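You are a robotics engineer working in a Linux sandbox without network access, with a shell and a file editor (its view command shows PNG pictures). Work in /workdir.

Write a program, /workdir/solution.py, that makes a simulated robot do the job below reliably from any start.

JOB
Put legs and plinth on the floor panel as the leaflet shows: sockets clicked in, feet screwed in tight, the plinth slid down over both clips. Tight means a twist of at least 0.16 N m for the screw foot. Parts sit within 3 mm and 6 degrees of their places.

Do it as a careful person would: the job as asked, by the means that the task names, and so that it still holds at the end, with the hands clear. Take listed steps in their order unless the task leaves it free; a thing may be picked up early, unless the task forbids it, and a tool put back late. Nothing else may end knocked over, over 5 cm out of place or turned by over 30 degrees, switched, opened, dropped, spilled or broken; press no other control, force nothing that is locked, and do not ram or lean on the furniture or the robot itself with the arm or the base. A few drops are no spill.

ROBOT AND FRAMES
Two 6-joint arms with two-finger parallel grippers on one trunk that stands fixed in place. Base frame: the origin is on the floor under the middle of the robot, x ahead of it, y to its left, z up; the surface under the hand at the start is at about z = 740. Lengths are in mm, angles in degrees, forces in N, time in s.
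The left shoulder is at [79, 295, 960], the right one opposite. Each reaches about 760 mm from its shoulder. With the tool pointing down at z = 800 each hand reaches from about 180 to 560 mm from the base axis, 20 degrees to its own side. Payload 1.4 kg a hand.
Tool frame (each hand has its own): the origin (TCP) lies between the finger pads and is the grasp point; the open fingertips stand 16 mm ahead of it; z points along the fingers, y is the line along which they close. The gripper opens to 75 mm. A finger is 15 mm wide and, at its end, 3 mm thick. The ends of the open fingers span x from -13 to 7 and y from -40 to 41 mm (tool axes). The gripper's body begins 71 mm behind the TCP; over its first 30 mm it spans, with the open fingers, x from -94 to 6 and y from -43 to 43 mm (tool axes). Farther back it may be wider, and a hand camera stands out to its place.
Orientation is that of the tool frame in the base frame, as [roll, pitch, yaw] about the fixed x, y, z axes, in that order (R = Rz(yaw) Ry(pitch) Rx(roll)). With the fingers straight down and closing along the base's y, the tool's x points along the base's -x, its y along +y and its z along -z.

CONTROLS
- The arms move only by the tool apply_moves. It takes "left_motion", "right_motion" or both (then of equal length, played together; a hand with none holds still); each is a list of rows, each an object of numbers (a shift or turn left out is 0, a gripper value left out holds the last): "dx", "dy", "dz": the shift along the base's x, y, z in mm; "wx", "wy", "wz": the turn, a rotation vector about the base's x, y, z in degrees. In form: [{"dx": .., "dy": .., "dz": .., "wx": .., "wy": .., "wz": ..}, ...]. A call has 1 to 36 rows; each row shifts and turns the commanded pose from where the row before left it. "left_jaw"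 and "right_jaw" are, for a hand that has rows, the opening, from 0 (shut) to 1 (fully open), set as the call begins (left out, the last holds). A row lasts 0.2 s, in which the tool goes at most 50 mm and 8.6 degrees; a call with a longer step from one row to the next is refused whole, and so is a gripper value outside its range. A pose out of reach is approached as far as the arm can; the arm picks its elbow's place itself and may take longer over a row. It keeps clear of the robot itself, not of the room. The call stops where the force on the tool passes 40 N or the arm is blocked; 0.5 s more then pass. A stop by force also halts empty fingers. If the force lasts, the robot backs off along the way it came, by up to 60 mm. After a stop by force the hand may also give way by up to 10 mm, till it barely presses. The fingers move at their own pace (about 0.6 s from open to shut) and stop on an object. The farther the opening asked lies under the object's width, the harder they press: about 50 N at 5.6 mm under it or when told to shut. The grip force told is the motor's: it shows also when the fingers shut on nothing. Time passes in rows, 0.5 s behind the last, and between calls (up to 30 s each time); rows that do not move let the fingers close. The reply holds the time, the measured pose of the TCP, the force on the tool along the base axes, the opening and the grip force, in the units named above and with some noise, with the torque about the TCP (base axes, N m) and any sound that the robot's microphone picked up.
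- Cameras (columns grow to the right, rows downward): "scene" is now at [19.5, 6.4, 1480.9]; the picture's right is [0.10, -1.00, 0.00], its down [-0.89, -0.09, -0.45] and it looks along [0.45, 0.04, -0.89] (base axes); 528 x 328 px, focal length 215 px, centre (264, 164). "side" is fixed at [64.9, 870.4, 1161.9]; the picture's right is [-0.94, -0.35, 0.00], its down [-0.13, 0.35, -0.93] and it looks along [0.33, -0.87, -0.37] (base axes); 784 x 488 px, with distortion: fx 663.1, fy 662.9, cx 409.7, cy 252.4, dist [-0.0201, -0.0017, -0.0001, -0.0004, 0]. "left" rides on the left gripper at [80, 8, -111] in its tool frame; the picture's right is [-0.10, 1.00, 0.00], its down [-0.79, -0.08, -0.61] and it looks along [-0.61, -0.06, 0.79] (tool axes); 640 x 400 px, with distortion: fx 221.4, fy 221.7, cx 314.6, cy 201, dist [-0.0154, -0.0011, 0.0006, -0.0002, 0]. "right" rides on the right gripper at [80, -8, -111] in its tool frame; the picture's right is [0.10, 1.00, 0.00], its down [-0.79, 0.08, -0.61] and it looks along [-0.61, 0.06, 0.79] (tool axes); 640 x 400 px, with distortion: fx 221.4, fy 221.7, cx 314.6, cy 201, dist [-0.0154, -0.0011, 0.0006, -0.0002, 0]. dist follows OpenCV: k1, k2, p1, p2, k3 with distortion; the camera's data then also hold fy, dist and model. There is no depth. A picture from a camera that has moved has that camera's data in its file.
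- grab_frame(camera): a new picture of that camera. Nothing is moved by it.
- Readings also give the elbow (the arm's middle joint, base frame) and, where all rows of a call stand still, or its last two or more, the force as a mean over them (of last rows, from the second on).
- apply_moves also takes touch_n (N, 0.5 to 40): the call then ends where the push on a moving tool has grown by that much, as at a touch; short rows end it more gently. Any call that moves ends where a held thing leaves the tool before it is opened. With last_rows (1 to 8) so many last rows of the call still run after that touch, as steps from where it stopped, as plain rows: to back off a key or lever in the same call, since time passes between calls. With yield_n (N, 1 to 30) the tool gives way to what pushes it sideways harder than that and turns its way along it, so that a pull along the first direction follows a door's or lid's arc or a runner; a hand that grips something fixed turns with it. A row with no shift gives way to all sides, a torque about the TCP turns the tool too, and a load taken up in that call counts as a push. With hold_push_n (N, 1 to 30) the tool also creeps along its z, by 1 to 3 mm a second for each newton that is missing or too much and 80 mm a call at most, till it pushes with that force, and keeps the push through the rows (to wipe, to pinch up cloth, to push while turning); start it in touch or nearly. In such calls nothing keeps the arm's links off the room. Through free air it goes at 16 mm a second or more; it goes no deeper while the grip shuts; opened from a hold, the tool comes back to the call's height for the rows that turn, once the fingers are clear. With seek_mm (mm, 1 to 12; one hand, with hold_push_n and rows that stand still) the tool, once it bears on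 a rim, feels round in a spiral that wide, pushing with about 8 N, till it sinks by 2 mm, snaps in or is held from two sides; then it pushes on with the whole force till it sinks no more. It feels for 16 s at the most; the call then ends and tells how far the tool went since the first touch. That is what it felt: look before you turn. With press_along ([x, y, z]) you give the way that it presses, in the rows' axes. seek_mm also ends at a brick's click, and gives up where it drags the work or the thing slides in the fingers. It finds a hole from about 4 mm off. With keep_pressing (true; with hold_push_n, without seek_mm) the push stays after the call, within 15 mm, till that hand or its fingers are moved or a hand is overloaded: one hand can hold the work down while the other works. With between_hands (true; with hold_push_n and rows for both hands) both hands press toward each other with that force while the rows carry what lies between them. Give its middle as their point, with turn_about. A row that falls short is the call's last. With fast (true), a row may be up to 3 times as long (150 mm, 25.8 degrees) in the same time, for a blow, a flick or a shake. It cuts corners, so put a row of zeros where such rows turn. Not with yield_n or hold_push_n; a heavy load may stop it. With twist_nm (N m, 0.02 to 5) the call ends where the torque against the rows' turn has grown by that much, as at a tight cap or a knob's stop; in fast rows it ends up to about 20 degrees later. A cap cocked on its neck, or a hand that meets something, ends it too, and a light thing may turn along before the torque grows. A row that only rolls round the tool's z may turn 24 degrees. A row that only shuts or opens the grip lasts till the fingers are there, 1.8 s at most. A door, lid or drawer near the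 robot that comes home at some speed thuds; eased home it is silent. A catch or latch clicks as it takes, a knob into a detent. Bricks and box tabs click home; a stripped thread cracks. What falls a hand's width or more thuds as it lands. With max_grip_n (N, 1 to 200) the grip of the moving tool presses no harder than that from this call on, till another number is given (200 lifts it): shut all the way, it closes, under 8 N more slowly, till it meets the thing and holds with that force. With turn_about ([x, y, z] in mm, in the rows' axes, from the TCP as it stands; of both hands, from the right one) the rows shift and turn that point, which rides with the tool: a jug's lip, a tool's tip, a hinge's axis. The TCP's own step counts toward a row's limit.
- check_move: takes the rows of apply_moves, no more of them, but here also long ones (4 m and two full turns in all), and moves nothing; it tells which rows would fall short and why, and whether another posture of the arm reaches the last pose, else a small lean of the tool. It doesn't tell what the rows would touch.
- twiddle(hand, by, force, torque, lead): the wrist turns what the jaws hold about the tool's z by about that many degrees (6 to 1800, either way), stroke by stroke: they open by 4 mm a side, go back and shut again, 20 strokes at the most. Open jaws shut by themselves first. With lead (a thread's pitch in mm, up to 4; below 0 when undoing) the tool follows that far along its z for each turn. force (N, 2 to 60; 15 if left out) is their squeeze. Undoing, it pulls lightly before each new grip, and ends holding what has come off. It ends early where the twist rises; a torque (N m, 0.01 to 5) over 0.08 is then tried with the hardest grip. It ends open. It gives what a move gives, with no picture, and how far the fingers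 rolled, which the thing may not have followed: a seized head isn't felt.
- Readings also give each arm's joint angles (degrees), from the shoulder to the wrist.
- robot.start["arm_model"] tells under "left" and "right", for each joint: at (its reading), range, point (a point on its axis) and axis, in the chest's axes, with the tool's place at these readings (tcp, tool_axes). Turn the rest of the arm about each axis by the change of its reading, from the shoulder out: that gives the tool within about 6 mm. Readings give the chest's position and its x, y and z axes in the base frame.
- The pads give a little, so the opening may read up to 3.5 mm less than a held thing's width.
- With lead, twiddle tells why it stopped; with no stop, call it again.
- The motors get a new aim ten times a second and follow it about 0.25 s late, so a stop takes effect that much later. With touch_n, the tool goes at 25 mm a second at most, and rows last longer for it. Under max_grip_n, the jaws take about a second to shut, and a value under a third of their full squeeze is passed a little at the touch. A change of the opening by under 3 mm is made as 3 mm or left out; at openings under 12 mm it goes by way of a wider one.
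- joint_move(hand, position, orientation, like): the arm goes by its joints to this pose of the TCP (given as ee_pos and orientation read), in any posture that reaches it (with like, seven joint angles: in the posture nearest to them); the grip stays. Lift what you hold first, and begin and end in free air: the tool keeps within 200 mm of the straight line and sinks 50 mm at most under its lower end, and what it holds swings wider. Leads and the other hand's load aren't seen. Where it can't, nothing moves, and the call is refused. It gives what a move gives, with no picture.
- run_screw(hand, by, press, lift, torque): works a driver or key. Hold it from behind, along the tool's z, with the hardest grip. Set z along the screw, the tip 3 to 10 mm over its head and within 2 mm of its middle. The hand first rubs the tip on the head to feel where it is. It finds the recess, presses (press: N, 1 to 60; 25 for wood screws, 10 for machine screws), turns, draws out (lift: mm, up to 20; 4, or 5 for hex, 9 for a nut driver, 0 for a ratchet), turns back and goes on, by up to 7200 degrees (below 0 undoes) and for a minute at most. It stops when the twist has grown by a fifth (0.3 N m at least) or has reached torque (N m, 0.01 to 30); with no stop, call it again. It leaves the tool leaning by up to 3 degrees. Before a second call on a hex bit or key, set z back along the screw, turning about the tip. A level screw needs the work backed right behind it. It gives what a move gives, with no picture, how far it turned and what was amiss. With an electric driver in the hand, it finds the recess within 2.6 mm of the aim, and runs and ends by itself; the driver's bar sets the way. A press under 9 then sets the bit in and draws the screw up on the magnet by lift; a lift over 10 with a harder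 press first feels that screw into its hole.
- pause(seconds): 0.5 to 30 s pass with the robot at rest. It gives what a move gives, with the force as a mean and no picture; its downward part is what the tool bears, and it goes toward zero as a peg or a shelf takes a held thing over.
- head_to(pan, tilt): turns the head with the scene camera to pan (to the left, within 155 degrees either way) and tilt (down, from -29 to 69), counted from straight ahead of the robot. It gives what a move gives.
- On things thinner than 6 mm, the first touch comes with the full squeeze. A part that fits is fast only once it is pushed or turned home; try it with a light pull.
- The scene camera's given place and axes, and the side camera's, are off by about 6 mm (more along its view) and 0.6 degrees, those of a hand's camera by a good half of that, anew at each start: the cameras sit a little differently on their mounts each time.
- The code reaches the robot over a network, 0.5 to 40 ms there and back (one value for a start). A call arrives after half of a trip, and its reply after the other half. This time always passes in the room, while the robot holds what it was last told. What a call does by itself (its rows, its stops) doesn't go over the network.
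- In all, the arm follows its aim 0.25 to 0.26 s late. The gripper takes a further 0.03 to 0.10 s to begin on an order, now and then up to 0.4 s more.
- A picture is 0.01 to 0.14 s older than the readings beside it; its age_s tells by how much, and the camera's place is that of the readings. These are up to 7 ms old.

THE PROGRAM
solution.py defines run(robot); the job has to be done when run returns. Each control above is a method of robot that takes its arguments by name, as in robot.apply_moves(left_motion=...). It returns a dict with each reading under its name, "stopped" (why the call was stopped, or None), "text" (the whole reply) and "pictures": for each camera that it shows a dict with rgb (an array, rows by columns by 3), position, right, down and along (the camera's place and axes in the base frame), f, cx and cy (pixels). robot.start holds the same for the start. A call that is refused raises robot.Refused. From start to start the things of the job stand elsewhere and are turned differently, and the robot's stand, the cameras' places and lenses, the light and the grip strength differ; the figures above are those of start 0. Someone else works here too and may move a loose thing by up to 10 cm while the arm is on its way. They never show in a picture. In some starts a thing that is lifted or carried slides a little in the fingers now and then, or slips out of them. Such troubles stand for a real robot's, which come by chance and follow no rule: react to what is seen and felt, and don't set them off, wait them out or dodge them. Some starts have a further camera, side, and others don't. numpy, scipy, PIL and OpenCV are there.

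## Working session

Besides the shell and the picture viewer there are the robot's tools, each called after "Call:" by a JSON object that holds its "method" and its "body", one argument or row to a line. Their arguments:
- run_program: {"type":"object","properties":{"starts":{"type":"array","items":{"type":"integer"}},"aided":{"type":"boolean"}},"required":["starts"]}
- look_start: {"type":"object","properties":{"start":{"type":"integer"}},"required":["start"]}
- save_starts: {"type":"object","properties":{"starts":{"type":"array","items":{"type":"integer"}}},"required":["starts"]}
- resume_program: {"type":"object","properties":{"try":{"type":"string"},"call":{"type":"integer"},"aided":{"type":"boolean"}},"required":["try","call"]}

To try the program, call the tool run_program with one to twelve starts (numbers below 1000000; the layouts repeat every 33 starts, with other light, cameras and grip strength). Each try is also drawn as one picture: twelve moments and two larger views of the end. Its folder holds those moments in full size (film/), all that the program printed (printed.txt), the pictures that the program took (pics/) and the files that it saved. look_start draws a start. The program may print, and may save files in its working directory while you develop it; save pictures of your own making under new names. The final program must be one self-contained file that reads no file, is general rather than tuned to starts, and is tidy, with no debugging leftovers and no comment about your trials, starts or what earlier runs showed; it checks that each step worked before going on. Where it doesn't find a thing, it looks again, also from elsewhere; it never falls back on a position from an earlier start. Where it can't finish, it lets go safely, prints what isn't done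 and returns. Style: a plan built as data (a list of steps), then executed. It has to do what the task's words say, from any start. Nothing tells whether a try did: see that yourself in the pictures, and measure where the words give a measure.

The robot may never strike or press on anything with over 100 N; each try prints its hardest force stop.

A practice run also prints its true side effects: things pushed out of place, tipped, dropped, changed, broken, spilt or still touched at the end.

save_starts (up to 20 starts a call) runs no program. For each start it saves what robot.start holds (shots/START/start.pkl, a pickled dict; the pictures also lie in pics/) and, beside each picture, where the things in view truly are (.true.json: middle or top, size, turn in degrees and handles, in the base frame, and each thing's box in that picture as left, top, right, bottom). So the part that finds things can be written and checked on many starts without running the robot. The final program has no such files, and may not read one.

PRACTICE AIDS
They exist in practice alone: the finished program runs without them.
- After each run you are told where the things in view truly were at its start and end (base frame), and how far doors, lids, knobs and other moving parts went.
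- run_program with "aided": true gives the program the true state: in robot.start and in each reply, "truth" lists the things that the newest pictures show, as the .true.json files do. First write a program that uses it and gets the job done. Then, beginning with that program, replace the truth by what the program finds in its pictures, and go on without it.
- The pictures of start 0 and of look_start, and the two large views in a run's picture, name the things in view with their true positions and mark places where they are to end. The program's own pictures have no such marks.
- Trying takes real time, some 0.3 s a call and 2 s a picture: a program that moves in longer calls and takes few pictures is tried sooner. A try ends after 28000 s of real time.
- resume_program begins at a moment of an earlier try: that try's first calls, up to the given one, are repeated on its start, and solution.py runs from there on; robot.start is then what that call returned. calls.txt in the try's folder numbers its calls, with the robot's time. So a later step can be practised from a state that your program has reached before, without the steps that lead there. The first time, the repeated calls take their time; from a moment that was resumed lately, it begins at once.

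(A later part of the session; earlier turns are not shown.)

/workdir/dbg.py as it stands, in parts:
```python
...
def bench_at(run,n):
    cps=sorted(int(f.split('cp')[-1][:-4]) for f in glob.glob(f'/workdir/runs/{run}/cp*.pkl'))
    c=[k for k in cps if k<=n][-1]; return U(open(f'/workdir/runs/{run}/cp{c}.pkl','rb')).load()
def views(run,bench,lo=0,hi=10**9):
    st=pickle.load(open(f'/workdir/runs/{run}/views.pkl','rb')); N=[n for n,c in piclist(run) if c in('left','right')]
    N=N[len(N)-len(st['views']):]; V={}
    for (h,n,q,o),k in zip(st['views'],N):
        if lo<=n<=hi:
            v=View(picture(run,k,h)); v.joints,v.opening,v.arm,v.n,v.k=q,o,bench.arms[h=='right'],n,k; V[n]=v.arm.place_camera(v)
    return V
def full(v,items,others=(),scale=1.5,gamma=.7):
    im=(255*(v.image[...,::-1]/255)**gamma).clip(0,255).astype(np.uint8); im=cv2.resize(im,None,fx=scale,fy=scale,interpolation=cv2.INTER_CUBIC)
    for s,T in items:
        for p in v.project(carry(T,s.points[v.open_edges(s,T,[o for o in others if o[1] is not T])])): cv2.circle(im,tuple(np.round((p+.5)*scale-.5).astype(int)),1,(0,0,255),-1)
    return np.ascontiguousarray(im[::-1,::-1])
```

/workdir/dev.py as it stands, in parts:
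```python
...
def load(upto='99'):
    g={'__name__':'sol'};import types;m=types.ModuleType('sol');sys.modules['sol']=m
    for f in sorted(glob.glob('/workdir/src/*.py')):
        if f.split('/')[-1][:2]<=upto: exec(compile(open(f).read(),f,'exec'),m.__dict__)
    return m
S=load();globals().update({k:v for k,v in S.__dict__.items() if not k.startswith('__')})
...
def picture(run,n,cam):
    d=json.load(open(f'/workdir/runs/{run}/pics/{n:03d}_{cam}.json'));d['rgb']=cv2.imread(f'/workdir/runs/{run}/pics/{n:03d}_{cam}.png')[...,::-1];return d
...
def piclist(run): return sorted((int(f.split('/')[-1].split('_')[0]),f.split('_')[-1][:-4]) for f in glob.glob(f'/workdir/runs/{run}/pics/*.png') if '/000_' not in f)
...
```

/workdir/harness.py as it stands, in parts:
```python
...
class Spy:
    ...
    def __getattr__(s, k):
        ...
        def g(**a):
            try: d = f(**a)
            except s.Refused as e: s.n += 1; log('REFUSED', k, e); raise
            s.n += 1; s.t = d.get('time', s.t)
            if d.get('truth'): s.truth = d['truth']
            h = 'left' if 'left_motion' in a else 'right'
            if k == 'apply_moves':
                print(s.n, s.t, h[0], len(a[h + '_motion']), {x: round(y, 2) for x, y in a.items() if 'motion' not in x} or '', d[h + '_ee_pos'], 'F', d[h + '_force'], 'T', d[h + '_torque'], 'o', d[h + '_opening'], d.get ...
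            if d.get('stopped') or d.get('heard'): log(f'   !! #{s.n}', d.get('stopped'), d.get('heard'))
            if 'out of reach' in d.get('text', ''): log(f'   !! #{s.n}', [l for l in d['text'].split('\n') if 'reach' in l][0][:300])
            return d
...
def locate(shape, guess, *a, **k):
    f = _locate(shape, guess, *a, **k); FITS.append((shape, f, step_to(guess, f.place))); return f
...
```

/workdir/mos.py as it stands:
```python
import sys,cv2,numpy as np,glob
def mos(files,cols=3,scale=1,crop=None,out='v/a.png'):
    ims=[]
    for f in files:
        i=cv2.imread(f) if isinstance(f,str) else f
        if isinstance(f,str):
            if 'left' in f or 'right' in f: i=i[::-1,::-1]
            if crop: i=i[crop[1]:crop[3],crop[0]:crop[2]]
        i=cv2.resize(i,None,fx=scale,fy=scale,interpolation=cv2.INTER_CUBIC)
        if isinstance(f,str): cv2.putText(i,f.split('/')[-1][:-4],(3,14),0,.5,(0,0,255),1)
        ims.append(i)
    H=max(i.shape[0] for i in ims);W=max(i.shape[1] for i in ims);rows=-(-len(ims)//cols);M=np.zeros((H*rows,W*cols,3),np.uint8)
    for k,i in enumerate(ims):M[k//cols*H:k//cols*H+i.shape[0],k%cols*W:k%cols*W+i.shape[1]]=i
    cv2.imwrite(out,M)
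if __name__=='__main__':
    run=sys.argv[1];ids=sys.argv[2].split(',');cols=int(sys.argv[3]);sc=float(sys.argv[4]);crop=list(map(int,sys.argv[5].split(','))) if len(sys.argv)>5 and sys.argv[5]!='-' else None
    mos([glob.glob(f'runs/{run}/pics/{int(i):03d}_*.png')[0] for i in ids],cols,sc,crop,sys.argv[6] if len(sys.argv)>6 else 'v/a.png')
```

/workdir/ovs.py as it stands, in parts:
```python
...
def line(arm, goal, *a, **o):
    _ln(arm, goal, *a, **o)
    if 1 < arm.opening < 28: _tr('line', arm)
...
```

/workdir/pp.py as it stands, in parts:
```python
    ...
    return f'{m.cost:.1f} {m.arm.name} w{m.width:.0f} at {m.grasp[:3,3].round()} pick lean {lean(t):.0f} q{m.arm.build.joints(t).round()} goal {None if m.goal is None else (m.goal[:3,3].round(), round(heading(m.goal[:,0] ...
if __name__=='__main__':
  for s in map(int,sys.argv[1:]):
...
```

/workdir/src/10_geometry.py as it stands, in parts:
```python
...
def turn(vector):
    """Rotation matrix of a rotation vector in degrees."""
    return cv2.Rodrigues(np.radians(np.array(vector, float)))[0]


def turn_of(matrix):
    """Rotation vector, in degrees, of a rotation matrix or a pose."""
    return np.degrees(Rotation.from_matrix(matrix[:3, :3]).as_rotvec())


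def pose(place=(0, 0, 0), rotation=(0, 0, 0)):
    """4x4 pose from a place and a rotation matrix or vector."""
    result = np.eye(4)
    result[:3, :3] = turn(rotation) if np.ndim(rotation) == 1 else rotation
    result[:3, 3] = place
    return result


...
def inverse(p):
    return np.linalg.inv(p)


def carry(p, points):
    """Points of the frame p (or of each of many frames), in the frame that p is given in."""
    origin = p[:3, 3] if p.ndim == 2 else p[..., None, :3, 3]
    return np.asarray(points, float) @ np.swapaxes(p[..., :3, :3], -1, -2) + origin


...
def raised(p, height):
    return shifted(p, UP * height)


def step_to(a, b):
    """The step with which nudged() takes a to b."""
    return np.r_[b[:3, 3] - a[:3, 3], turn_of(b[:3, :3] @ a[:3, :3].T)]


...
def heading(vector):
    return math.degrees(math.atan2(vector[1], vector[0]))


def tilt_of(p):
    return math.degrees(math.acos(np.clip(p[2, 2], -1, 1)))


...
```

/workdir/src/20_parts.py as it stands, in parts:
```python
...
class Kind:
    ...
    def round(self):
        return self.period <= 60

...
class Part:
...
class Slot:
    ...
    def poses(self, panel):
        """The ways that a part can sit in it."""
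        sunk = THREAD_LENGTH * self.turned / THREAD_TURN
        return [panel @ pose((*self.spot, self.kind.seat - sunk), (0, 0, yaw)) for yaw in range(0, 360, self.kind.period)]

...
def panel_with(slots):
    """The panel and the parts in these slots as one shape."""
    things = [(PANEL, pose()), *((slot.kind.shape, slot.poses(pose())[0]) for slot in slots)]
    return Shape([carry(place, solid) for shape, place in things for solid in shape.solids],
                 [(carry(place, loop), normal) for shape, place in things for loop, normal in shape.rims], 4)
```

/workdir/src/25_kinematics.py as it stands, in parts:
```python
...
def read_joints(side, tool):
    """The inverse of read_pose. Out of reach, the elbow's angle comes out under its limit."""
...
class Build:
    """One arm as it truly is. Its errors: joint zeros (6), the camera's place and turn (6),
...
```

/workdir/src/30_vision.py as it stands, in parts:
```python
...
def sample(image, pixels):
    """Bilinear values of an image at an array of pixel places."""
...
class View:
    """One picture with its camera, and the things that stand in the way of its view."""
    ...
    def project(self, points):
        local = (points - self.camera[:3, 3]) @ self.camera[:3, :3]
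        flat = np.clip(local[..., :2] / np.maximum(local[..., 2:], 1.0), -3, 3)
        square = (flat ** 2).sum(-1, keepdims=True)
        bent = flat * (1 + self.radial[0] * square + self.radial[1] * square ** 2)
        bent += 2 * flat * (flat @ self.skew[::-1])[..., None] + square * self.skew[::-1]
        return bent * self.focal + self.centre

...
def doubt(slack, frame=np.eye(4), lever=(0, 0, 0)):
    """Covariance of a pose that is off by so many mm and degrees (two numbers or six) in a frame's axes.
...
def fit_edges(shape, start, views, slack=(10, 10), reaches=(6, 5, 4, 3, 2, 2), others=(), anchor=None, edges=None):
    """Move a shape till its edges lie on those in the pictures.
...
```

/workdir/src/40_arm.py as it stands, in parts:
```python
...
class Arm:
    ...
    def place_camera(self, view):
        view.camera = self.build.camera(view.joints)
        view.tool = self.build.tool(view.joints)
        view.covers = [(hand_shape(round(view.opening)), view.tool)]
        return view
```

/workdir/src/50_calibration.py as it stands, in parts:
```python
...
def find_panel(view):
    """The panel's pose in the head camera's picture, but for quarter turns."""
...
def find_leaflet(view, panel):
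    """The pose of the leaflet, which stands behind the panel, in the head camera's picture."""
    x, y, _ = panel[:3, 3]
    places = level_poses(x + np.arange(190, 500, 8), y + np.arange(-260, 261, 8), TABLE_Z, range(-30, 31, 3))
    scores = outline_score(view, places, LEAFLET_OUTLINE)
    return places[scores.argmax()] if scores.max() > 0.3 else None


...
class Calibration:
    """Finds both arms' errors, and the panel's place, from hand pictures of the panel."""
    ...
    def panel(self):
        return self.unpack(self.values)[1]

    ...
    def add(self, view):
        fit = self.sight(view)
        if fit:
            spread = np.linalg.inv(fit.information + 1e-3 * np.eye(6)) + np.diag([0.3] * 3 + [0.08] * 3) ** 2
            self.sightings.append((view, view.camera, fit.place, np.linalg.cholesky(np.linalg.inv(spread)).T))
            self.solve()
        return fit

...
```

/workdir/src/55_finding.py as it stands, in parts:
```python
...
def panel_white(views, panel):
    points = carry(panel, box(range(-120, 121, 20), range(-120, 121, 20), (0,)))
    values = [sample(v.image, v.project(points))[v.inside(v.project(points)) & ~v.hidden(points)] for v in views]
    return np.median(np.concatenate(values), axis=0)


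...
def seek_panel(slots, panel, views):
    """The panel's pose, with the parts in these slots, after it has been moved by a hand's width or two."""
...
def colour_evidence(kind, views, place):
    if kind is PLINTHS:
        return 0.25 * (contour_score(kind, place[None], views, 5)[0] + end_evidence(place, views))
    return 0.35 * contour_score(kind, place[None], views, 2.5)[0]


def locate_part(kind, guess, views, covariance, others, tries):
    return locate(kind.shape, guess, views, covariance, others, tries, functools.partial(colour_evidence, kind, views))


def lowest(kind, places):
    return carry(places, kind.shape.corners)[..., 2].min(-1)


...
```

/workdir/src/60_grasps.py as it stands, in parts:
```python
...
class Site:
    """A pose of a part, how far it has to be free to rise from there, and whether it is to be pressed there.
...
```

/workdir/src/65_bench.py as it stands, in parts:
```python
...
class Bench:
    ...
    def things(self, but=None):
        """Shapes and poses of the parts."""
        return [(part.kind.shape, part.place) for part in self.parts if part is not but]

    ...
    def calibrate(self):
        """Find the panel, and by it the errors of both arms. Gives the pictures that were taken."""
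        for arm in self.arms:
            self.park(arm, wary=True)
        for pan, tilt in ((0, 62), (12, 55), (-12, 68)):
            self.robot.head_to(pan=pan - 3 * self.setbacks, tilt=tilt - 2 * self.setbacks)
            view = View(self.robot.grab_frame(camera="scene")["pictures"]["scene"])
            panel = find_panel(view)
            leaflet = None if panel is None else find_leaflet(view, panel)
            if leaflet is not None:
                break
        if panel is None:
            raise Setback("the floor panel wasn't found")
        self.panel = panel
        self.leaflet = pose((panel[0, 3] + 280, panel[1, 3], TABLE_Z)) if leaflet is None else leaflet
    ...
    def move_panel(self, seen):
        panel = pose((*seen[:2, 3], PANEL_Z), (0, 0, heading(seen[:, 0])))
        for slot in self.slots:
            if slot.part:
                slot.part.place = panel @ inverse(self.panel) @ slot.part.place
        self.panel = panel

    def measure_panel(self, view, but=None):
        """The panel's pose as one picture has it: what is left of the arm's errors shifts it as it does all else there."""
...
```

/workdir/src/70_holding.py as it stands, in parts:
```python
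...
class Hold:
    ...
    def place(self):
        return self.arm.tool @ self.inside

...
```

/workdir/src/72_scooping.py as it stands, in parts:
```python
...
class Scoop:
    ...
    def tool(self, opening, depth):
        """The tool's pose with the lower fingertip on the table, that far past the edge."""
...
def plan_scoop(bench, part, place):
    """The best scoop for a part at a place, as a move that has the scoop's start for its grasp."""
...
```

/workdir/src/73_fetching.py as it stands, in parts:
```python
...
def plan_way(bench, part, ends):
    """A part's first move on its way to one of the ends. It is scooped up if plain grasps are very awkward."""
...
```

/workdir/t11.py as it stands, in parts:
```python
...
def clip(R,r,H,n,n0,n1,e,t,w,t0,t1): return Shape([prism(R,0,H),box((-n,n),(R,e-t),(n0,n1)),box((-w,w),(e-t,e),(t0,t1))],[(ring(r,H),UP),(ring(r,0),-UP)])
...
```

View /tmp/a.png

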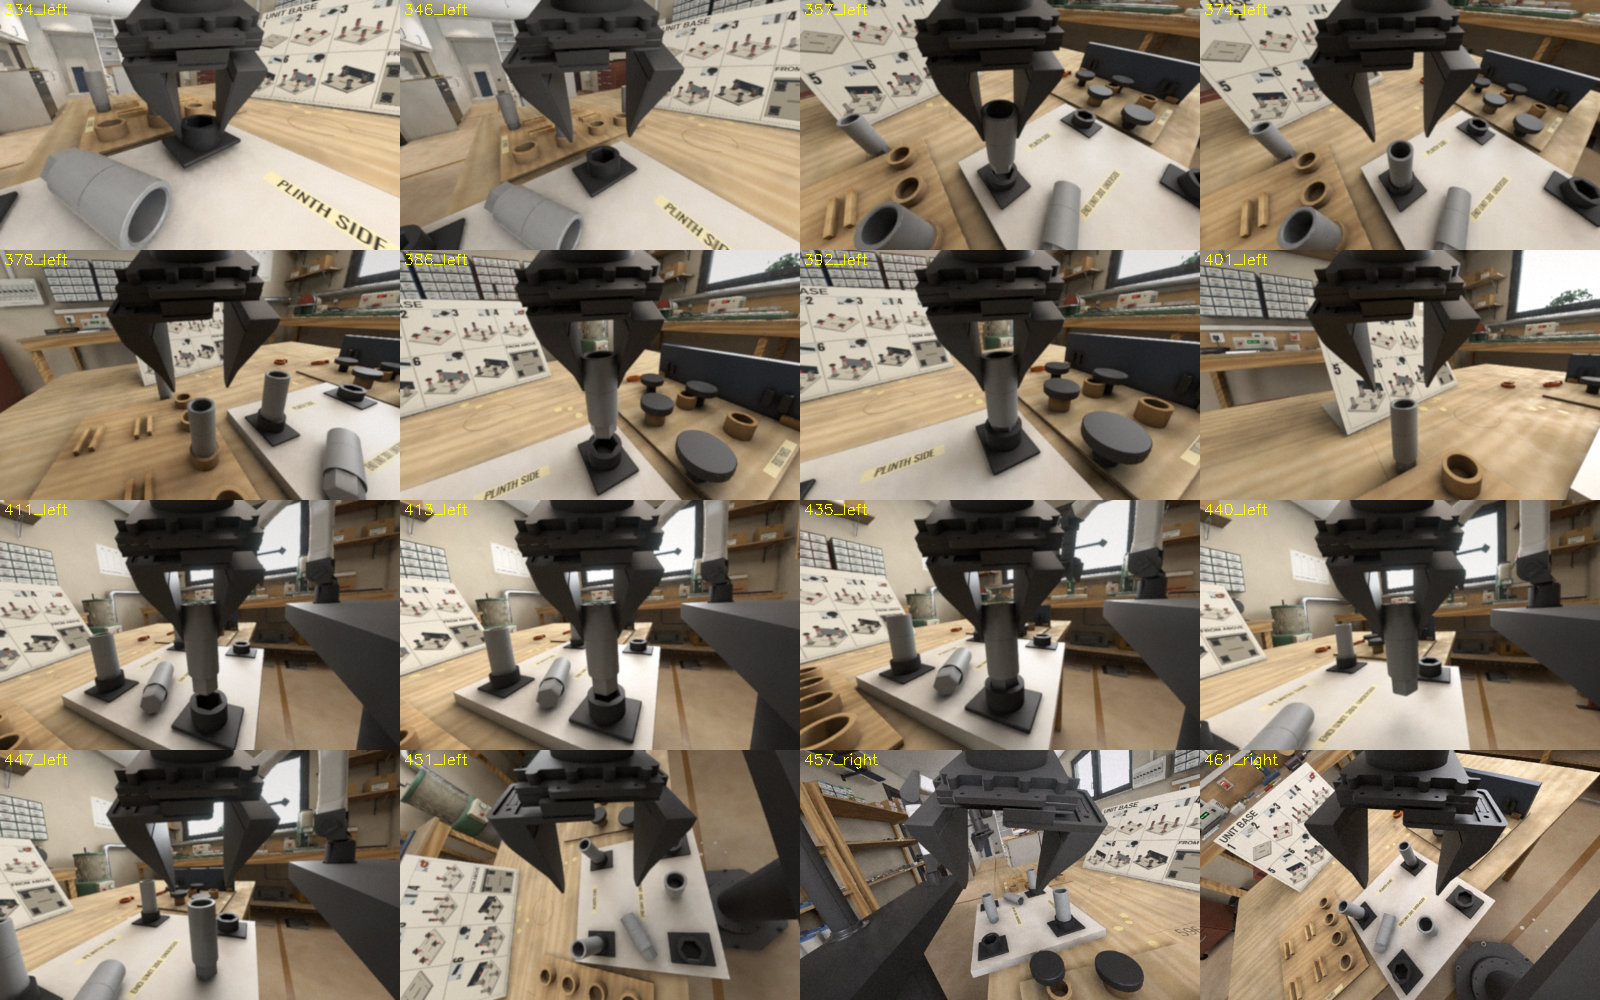

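```bash
cd /workdir; cat > z15.py <<'E'
from dbg import *
def topdown(v,z=740,xs=(150,700),ys=(-600,600),step=2):
    X,Y=np.meshgrid(np.arange(xs[1],xs[0],-step),np.arange(ys[1],ys[0],-step),indexing='ij')
    P=np.stack([X,Y,np.full(X.shape,z)],-1).astype(float); im=S.sample(v.image,v.project(P))[...,::-1].clip(0,255).astype(np.uint8).copy()
    for x in range(200,701,100):
        r=int((xs[1]-x)/step); cv2.line(im,(0,r),(25,r),(0,255,255)); cv2.putText(im,str(x),(27,r+4),0,.4,(0,255,255))
    return im
if __name__=='__main__':
    run='059_start207'; p=picture(run,5,'scene'); ims=[topdown(View(p))]
    for f in ('06_431s','07_545s','08_748s','09_1032s','11_1340s'):
        im=cv2.imread(f'runs/{run}/film/{f}.png')[...,::-1]; print(im.shape,p['rgb'].shape); im=cv2.resize(im,p['rgb'].shape[1::-1])
        v=View({**p,'rgb':im}); ims.append(topdown(v)); T=S.find_panel(v); print(f,None if T is None else (T[:3,3],S.heading(T[:,0])))
    cv2.imwrite('/tmp/a.png',np.concatenate([np.concatenate(ims[i:i+2],1) for i in (0,2,4)]))
E
python3 z15.py; python3 -c "
import json;d=json.load(open('shots/9/pics/000_scene.true.json'));print(sorted({t['name'] for t in (d if isinstance(d,list) else d['things'])}))"
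```

```text
(400, 640, 3) (328, 528, 3)
06_431s (array([395.29,  38.63, 758.  ]), -0.6061356525498849)
(400, 640, 3) (328, 528, 3)
07_545s (array([395.11,  38.63, 758.  ]), -0.6471984683643425)
(400, 640, 3) (328, 528, 3)
08_748s (array([394.83,  39.19, 758.  ]), -0.40837809138706127)
(400, 640, 3) (328, 528, 3)
09_1032s None
(400, 640, 3) (328, 528, 3)
11_1340s (array([446.7 ,  24.82, 758.  ]), -0.15476244848462636)
['floor panel', 'leg socket', 'leg tube', 'plinth clip', 'screw foot', 'short plinth']
```

View /tmp/a.png

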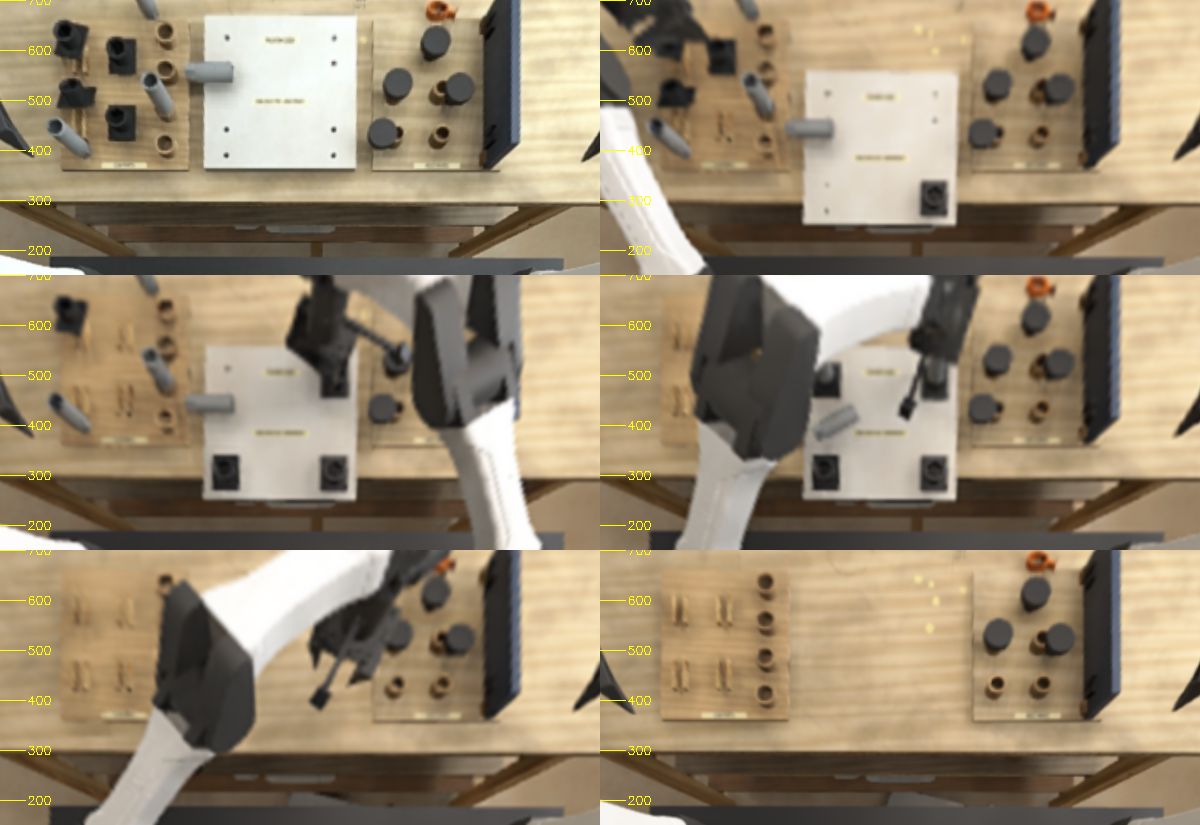

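```bash
cd /workdir; sed -n '/^def picture/,$p' dev.py | head -30; cat > off.py <<'E'
from dbg import *
def offline(run):
    """a bench calibrated from the pictures of a run without logs"""
    b=bench_at('058_start127',0); st=pickle.load(open('runs/058_start127/views.pkl','rb'))
    for a,m in zip(b.arms,st['mounts']): a.build=S.Build(a.side,m)
    L=[(n,c) for n,c in piclist(run) if n>0]
    def view(n,opening=75):
        c=dict(L)[n]; a=b.arms[c=='right']; v=View(picture(run,n,c)); v.joints=S.read_joints(a.side,v.stated@S.inverse(a.build.stated_mount)); v.arm,v.opening=a,opening; return a.place_camera(v)
    sv=View(picture(run,L[0][0],'scene')); P=S.find_panel(sv); b.leaflet=S.find_leaflet(sv,P); cal=S.Calibration(b.arms,P); vs=[]
    H=[n for n,c in L if c!='scene']
    for n in H[:8]+H[14:22]: v=view(n); cal.add(v); vs.append(v)
    b.panel=cal.panel
    for v in vs: v.arm.place_camera(v)
    for a in b.arms: a.white=S.panel_white([v for v in vs if v.arm is a],b.panel)
    b.calibrated=True
    return b,view,H
E
cat > z16.py <<'E'
from off import *
b,view,H=offline('059_start207'); print(b.panel[:3,3],S.heading(b.panel[:,0]))
P=S.pose((395,43,758),(0,0,-90)); marks=tuple(b.slots[:6]); sh=S.panel_with(marks); ims=[]
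for n in (399,411,413,435,440,449,451,453,457,459,461,498,500,509,511):
    v=view(n,75 if n>445 or n==399 else 33)
    R=S.seek_panel(marks,P,[v]) if n>=435 else None
    f=S.locate(sh,P if R is None else R,[v],S.doubt((6,6,2,.6,.6,2)),[],40); print(n,f.place[:3,3],round(S.heading(f.place[:,0]),1),round(S.tilt_of(f.place),1),round(f.support,2),round(f.seen))
    im=cv2.resize(full(v,[(sh,f.place)],scale=1),(400,250)); cv2.putText(im,str(n),(3,14),0,.5,(0,255,255),1); ims.append(im)
ims.append(ims[0]*0); cv2.imwrite('/tmp/a.png',np.concatenate([np.concatenate(ims[i:i+4],1) for i in range(0,16,4)]))
E
time python3 z16.py
```

```text
def picture(run,n,cam):
    d=json.load(open(f'/workdir/runs/{run}/pics/{n:03d}_{cam}.json'));d['rgb']=cv2.imread(f'/workdir/runs/{run}/pics/{n:03d}_{cam}.png')[...,::-1];return d
def load_run(run):
    import tr
    st=pickle.load(open(f'/workdir/runs/{run}/state.pkl','rb'))
    arms=[Arm.__new__(Arm),Arm.__new__(Arm)]
    for k,(a,n,s) in enumerate(zip(arms,('left','right'),(1,-1))):
        a.name,a.side=n,s;a.build=Build(s,st['mounts'][k],np.resize(np.r_[np.split(st['values'][:-3],2)[k],0,0,0,0],21))
    V=[]
    N=[n for n,c in piclist(run) if c in('left','right')]
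    if len(N)>len(st['views']): N=N[-len(st['views']):] if st['views'] else []
    for (h,_,q,o),n in zip(st['views'],N):
        v=View(picture(run,n,h));v.joints,v.opening,v.arm,v.n=q,o,arms[h=='right'],n;V.append(v.arm.place_camera(v))
    return arms,st,V
def piclist(run): return sorted((int(f.split('/')[-1].split('_')[0]),f.split('_')[-1][:-4]) for f in glob.glob(f'/workdir/runs/{run}/pics/*.png') if '/000_' not in f)
def more_views(run,arms,opening=75):
    V=[]
    for n,c in piclist(run):
        if c in('left','right'):
            a=arms[c=='right'];v=View(picture(run,n,c));v.joints=read_joints(a.side,v.stated@inverse(a.build.stated_mount));v.opening,v.arm,v.n=opening,a,n;V.append(a.place_camera(v))
    return V
def near(V,p,d=330): return [v for v in V if np.linalg.norm(v.camera[:3,3]-p)<d and v.inside(v.project(np.array(p,float))) and not v.hidden(np.array([p],float))[0]]
[508.9   42.73 757.99] -90.40203917118397
399 [398.12  41.72 756.03] -90.9 0.2 0.66 336
411 [398.34  41.74 758.6 ] -91.0 0.2 0.5 825
413 [399.78  43.26 758.86] -90.8 0.1 0.5 834
435 [404.48  58.76 757.52] -85.2 0.3 0.48 841
440 [404.35  43.48 757.09] -85.7 0.2 0.35 489
449 [403.81  57.06 758.07] -85.3 0.1 0.52 688
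451 [403.43  56.22 757.68] -85.4 0.3 0.66 761
453 [403.34  56.64 758.21] -85.1 0.1 0.66 779
457 [402.03  58.91 758.51] -85.4 0.1 0.56 679
459 [401.58  56.93 758.14] -85.3 0.2 0.67 740
461 [403.72  54.7  758.01] -85.6 0.1 0.76 846
498 [403.11  56.89 758.76] -85.3 0.2 0.52 640
500 [402.77  55.6  758.03] -85.2 0.6 0.44 744
509 [402.61  55.78 758.25] -85.2 0.4 0.52 741
511 [403.73  55.51 758.3 ] -85.3 0.2 0.54 427
real	0m42.409s
user	0m49.994s
sys	0m0.469s
```

View /tmp/a.png

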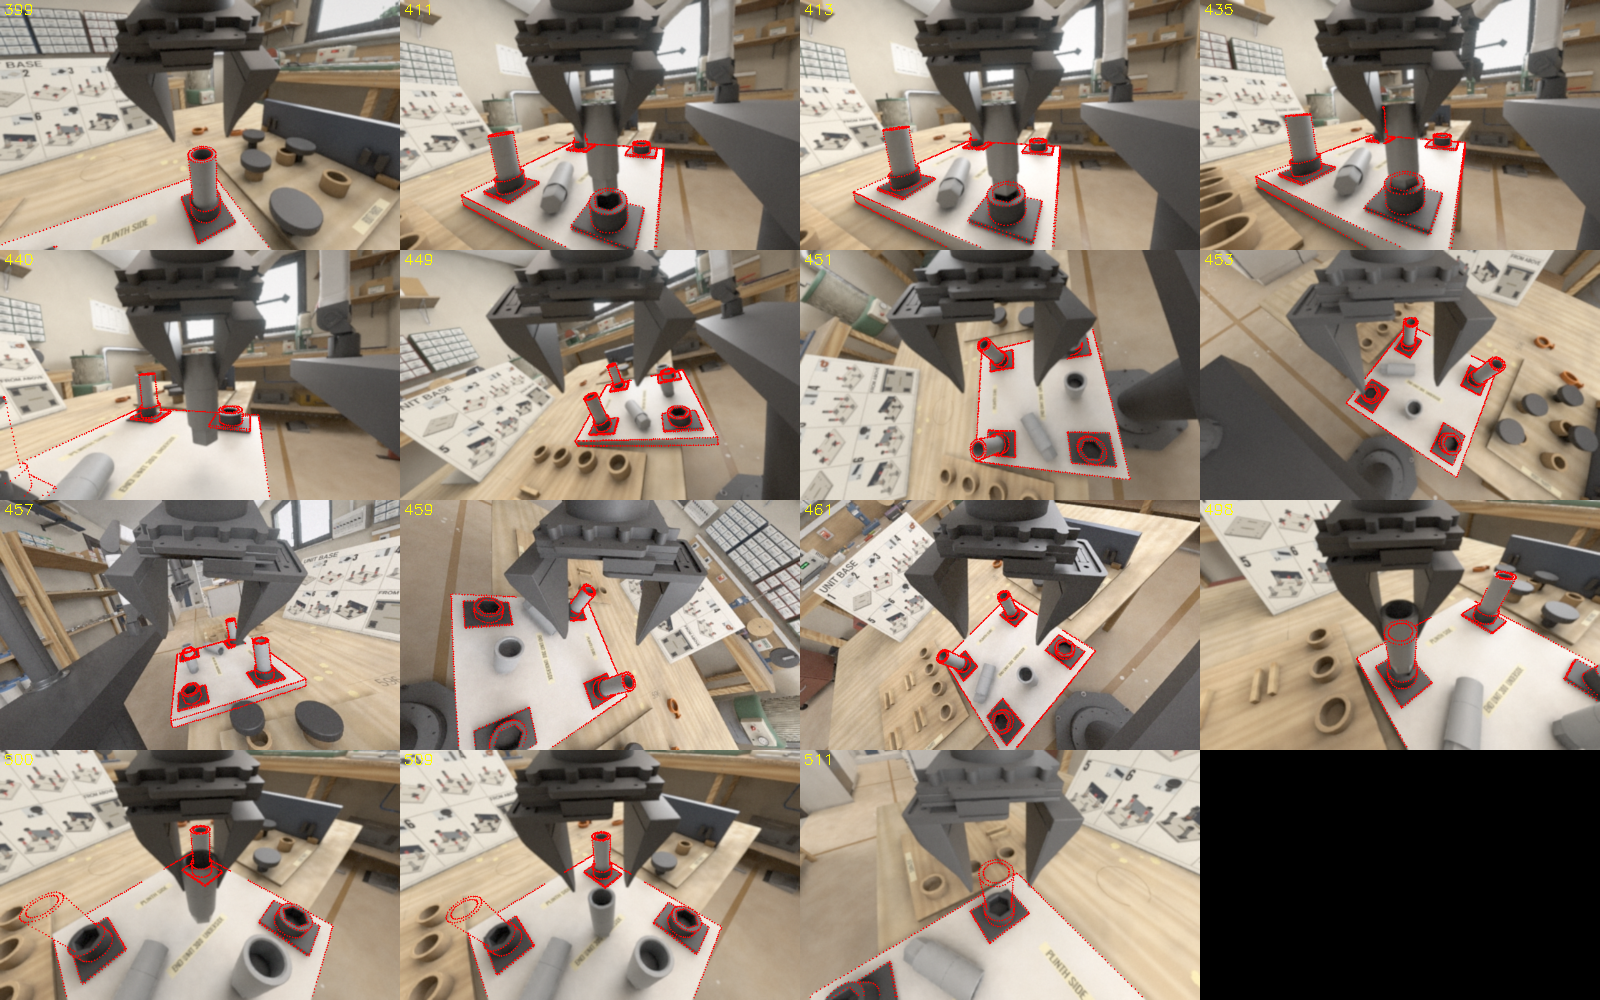

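```bash
cd /workdir; cat > z17.py <<'E'
from off import *
import copy
b,view,H=offline('059_start207')
P=S.pose((399.8,43.3,758),(0,0,-90.8)); b.panel=P
for s in b.slots[:6]: s.part=S.Part(s.kind,s.poses(P)[0]); s.fast=s.kind is S.SOCKETS
V=[view(n) for n in (449,451,453,457,459,461)]
pickle.dump((b.arms[0].build,b.arms[1].build),open('/tmp/x.pkl','wb')) if 0 else 0
for name,sh,oth in (('bare',S.PANEL,b.things()),('with',S.panel_with(tuple(b.slots[:6])),[])):
  for sp,tr in ((1,12),(3,40)):
    t=time.time(); f=S.locate(sh,P,V,S.doubt((3*sp,3*sp,2,.4,.4,sp)),oth,tr); print(name,sp,f.place[:3,3],round(S.heading(f.place[:,0]),1),round(f.support,2),round(f.seen),round(time.time()-t,1))
t=time.time(); R=S.seek_panel(tuple(b.slots[:6]),P,V); print(R[:3,3],S.heading(R[:,0]),time.time()-t)
for sh,oth in ((S.PANEL,[(k,R@S.inverse(P)@p) for k,p in b.things()]),(S.panel_with(tuple(b.slots[:6])),[])): print(S.fit_edges(sh,R,V,(2,1),(2,2),oth).support)
E
python3 z17.py; python3 - <<'E'
import cv2,numpy as np,glob
fs=sorted(glob.glob('runs/059_start213/pics/*.png')); print(' '.join(f.split('/')[-1][:-4] for f in fs[-130:-90]))
E
grep -c . runs/059_start213/calls.txt; awk '$2>960 && $2<1080' runs/059_start213/calls.txt | tr '\n' ';' | sed 's/apply_moves/m/g; s/grab_frame/PIC/g; s/ s / /g'
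```

```text
bare 1 [401.67  44.94 758.27] -90.2 0.17 1144 0.6
bare 3 [403.72  39.41 757.18] -85.4 0.49 1131 1.4
with 1 [395.36  47.03 758.91] -89.8 0.21 4470 2.2
with 3 [403.68  38.66 757.1 ] -85.4 0.3 4443 5.2
[402.43  55.99 757.43] -85.4408515474605 3.870859384536743
0.7261483916946131
0.5822331012356768
526_left 534_left 537_right 546_right 558_left 560_left 562_left 565_right 568_right 570_right 572_right 574_right 576_right 578_right 580_right 582_right 585_left 587_left 589_left 591_left 593_left 595_left 598_left 600_left 602_left 605_right 607_right 609_right 611_right 613_right 615_right 617_right 619_right 621_right 624_left 626_left 629_left 631_left 633_left 635_left
775
473 961.0 m;474 961.7 m;475 962.6 m;476 964.8 m;477 964.8 PIC;478 970.6 m;479 970.6 PIC;480 972.7 m;481 974.6 m;482 975.4 m;483 976.1 m;484 977.0 m;485 978.9 m;486 981.1 m;487 981.1 PIC;488 986.9 m;489 992.3 m;490 992.3 PIC;491 994.4 m;492 996.5 m;493 997.4 m;494 998.1 m;495 998.8 m;496 999.8 m;497 1001.9 m;498 1001.9 PIC;499 1005.9 m;500 1006.6 m;501 1007.4 m;502 1008.1 m;503 1008.8 m;504 1010.0 m;505 1012.1 m;506 1013.6 m;507 1019.2 m;508 1020.0 joint_move;509 1024.5 m;510 1024.6 PIC;511 1028.1 m;512 1028.2 PIC;513 1033.9 m;514 1033.9 PIC;515 1038.6 m;516 1042.9 m;517 1043.0 PIC;518 1046.7 m;519 1046.8 PIC;520 1052.3 m;521 1052.4 PIC;522 1056.9 m;523 1056.9 PIC;524 1059.7 m;525 1059.7 PIC;526 1062.1 m;527 1062.1 PIC;528 1064.9 m;529 1064.9 PIC;530 1067.7 m;531 1067.7 PIC;532 1070.9 m;533 1070.9 PIC;534 1074.1 m;535 1077.6 m;536 1077.7 PIC;
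```

```bash
cd /workdir; python3 - <<'E'
import cv2,numpy as np,glob
fs=sorted(glob.glob('runs/059_start213/pics/*.png')); i=[k for k,f in enumerate(fs) if '558_left' in f][0]
fs=fs[i-6:i+6]; ims=[]
for f in fs:
    im=cv2.imread(f)[::-1,::-1]; im=cv2.resize(im,(512,320)).copy(); cv2.putText(im,f.split('/')[-1][:-4],(3,14),0,.5,(0,255,255),1); ims.append(im)
cv2.imwrite('/tmp/a.png',np.concatenate([np.concatenate(ims[i:i+3],1) for i in range(0,12,3)]))
E
```

```text
(no output)
```

View /tmp/a.png

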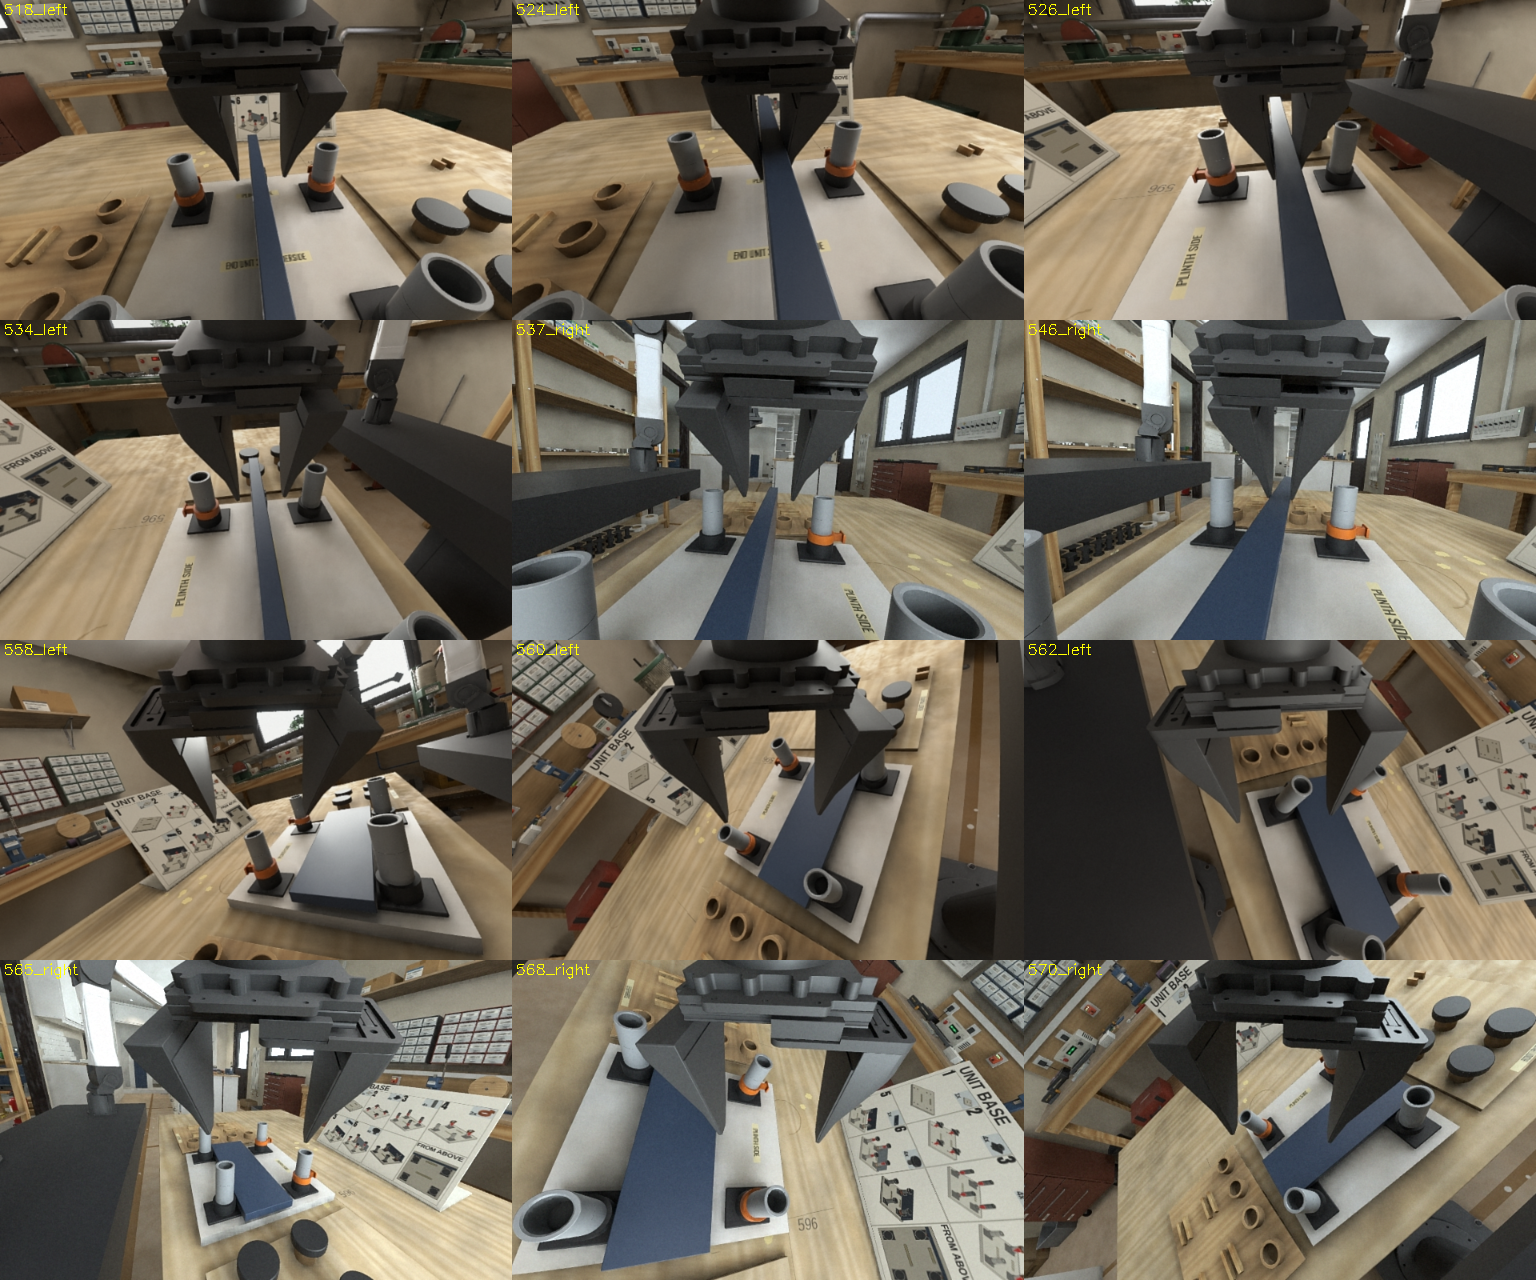

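```bash
cd /workdir; cat > z18.py <<'E'
from dbg import *
b=bench_at('057_start39',825)
part=[p for p in b.loose if p.kind is S.PLINTHS][0]; slot=b.plinth_slot
def lying(rails,yaw,y):
    R=S.turn((0,0,yaw))@S.turn((90 if rails=='down' else -90,0,0)); P=S.pose((0,y,0),R)@S.pose((0,0,-50)); P=b.panel@P
    return S.raised(P,758-S.lowest(S.PLINTHS,P)+(0 if rails=='down' else 2))
if __name__=='__main__':
  for px,py,pyaw in ((413,-6,-93),(360,50,-90),(424,51,-6)):
    b.move_panel(S.pose((px,py,758),(0,0,pyaw)))
    ends=[S.Site(p,47,False,S.carry(b.panel,(0,22,10))-b.panel[:3,3]) for p in slot.poses(b.panel)]
    for rails in ('down','up'):
      for yaw in (0,180):
        out=[]
        for y in (-27,-10,7):
            part.place=lying(rails,yaw,y); t=time.time()
            m=S.plan_scoop(b,part,part.place) if rails=='down' else S.plan_way(b,part,ends); out.append('none' if m is None else f'{m.cost:.0f}{m.arm.name[0]}')
        print(px,pyaw,rails,'top toward',part.place[:2,2].round(),out,flush=True)
E
time python3 z18.py
```

```text
413 -93 down top toward [-1.  0.] ['none', 'none', '22l']
413 -93 down top toward [ 1. -0.] ['none', 'none', 'none']
413 -93 up top toward [ 1. -0.] ['none', 'none', 'none']
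413 -93 up top toward [-1.  0.] ['none', 'none', 'none']
360 -90 down top toward [-1. -0.] ['none', 'none', 'none']
360 -90 down top toward [ 1. -0.] ['none', 'none', 'none']
360 -90 up top toward [1. 0.] ['none', 'none', 'none']
360 -90 up top toward [-1.  0.] ['none', 'none', 'none']
424 -6 down top toward [-0. -1.] ['18r', '19r', '23r']
424 -6 down top toward [0. 1.] ['none', '19l', '18l']
424 -6 up top toward [0. 1.] ['none', 'none', 'none']
424 -6 up top toward [-0. -1.] ['none', 'none', 'none']
real	0m14.424s
user	0m14.507s
sys	0m0.120s
```

```bash
cd /workdir; cat > z19.py <<'E'
from off import *
b,view,H=offline('059_start213'); b.panel=S.pose((413,-6,758),(0,0,-93)); 
for s in b.slots[:10]: s.part=S.Part(s.kind,s.poses(b.panel)[0])
v=view(537,36); b.measure_panel(v); print(b.panel[:3,3])
for yaw in (0,180):
  P=b.panel@S.pose((0,-10,0),(0,0,yaw))@S.pose((0,-3.5,0)); f=S.locate_part(S.PLINTHS,P,[v],S.doubt((8,8,2,1,1,3)),b.things(),60); print(yaw,f.support,f.seen,S.step_to(P,f.place), (S.inverse(f.place)@v.tool)[:3,3], S.turn_of(S.inverse(f.place)@v.tool@S.DOWN))
  w=view(546,16); print('tool moved',S.step_to(v.tool,w.tool))
  for up in (0,10,20,30,40):
    g=S.locate_part(S.PLINTHS,S.raised(f.place,up),[w],S.doubt((3,3,3,1,2,1),w.tool,f.place[:3,3]-w.tool[:3,3]),b.things(),35); print('  ',up,round(g.support,2),round(g.seen),S.step_to(f.place,g.place).round(1),(S.inverse(g.place)@w.tool)[:3,3],S.colour_evidence(S.PLINTHS,[w],g.place).round(2))
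E
python3 z19.py; awk '$1>=486 && $1<=502' runs/059_start213/calls.txt | tr '\n' ';'
```

```text
[413.83  -5.98 758.  ]
0 0.7877598433192607 126.17710932324542 [ 2.28  1.43 -0.75  0.05 -0.14 -0.41] [ 45.36  14.39 138.55] [ 69.38   1.42 165.79]
tool moved [ -2.94  25.14 -21.91  -0.08  -0.63   0.09]
   0 0.61 111 [-9.5  1.1 -3.1  0.3  4.1 -0.4] [ 20.69  11.03 120.86] 0.17
   10 0.56 95 [ 0.9 -0.5  2.6 -0.2  0.1 -0.3] [ 20.35   8.8  114.02] 0.08
   20 0.47 105 [-7.6  2.1 16.   0.8  2.3 -0.4] [ 20.85  13.54 101.53] 0.14
   30 0.51 91 [-6.2  2.4 29.7  1.   2.1 -0.4] [21.04 12.91 87.83] 0.1
   40 0.68 66 [-5.   2.2 41.8 -0.3  1.3 -0.3] [22.82 13.37 74.96] 0.11
180 0.6581863628060306 150.44678892643395 [11.5   4.72 -0.82 -0.04 -0.16 -0.39] [-49.47   1.58 138.59] [  0.94 -45.5   -0.31]
tool moved [ -2.94  25.14 -21.91  -0.08  -0.63   0.09]
   0 0.53 128 [-9.5  1.8 -3.9  0.5  4.1 -0.5] [-25.16   5.08 120.69] 0.15
   10 0.5 71 [ 2.8 -3.6  5.5 -1.6  0.   0.6] [-24.11   9.24 110.57] 0.11
   20 0.36 115 [-7.2  0.7 19.2  0.3  2.6 -0.3] [-24.55   3.29  97.47] 0.07
   30 0.44 109 [-6.3  5.5 25.1  0.9  2.4 -0.3] [-28.39   3.34  91.93] 0.08
   40 0.37 77 [-5.1  1.9 37.9 -0.1  1.7 -0.1] [-26.43   3.24  78.62] 0.09
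486 981.1 s apply_moves;487 981.1 s grab_frame;488 986.9 s apply_moves;489 992.3 s apply_moves;490 992.3 s grab_frame;491 994.4 s apply_moves;492 996.5 s apply_moves;493 997.4 s apply_moves;494 998.1 s apply_moves;495 998.8 s apply_moves;496 999.8 s apply_moves;497 1001.9 s apply_moves;498 1001.9 s grab_frame;499 1005.9 s apply_moves;500 1006.6 s apply_moves;501 1007.4 s apply_moves;502 1008.1 s apply_moves;
```

```bash
cd /workdir; cat >> z19.py <<'E'
P=b.panel@S.pose((0,-10,0))@S.pose((0,-3.5,0)); f=S.locate_part(S.PLINTHS,P,[v],S.doubt((8,8,2,1,1,3)),b.things(),60)
ims=[full(v,[(S.PLINTH,f.place)],b.things(),scale=1.3)]
for up in (0,10,40):
    g=S.locate_part(S.PLINTHS,S.raised(f.place,up),[w],S.doubt((3,3,3,1,2,1),w.tool,f.place[:3,3]-w.tool[:3,3]),b.things(),35); ims.append(full(w,[(S.PLINTH,g.place)],b.things(),scale=1.3))
cv2.imwrite('/tmp/a.png',np.concatenate([np.concatenate([i[130:] for i in ims[k:k+2]],1) for k in (0,2)]))
E
python3 z19.py >/dev/null; grep -h -A3 "take #.* o1[56]\.[0-9]" runs/05[78]*/log.txt | grep "lift_off" | cut -c1-110
```

```text
 lift_off #665 0.89/79[0 1 3 0 0 0] TRUE d[-6. -5.  2.] y0 t1
 lift_off #542 0.59/76[-2 -1 2 0 1 0] TRUE d[-2. -4. -1.] y0 t2
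 lift_off #89 0.85/44[0 1 -2 1 0 0] TRUE d[-6.  8.  0.] y91 t1
 lift_off #494 0.95/46[0 0 1 0 0 0] TRUE d[-3.  4.  0.] y-15 t1
 lift_off #388 0.69/80[0 -1 0 -1 0 0] TRUE d[-4. -1. -4.] y0 t1
 lift_off #409 0.86/82[-4 0 -3 0 3 0] TRUE d[-8.  1. -1.] y93 t3
 lift_off #407 0.70/76[0 0 4 -1 0 0] TRUE d[ 7. -1.  0.] y2 t2
 lift_off #550 0.85/52[0 1 0 0 0 0] TRUE d[ 2. -3. -2.] y0 t1
 lift_off #471 0.83/79[0 1 -3 -1 0 0] TRUE d[ 8.  0. -1.] y178 t0 (7s)
 lift_off #493 0.78/16[0 2 0 0 0 0] TRUE d[ 2. -0.  2.] y88 t2 (7s)
 lift_off #527 0.77/48[-2 -1 3 0 0 0] 
 lift_off #657 0.83/47[0 0 1 0 0 0] 
 lift_off #652 0.76/86[0 2 -1 0 0 0]  (7s)
 lift_off #574 0.93/47[0 0 0 0 0 0] 
 lift_off #598 0.79/49[0 0 -1 0 0 0]  (6s)
 lift_off #196 0.81/49[1 1 -2 1 0 0] 
 lift_off #534 0.81/38[0 -1 2 0 0 0] 
 lift_off #593 0.00/0[0 -3 0 -1 2 0] 
 lift_off #578 0.77/82[-2 0 -1 0 1 0] 
 lift_off #379 0.76/57[0 1 2 0 1 0] 
 lift_off #399 0.82/53[-1 -1 1 0 1 0] 
```

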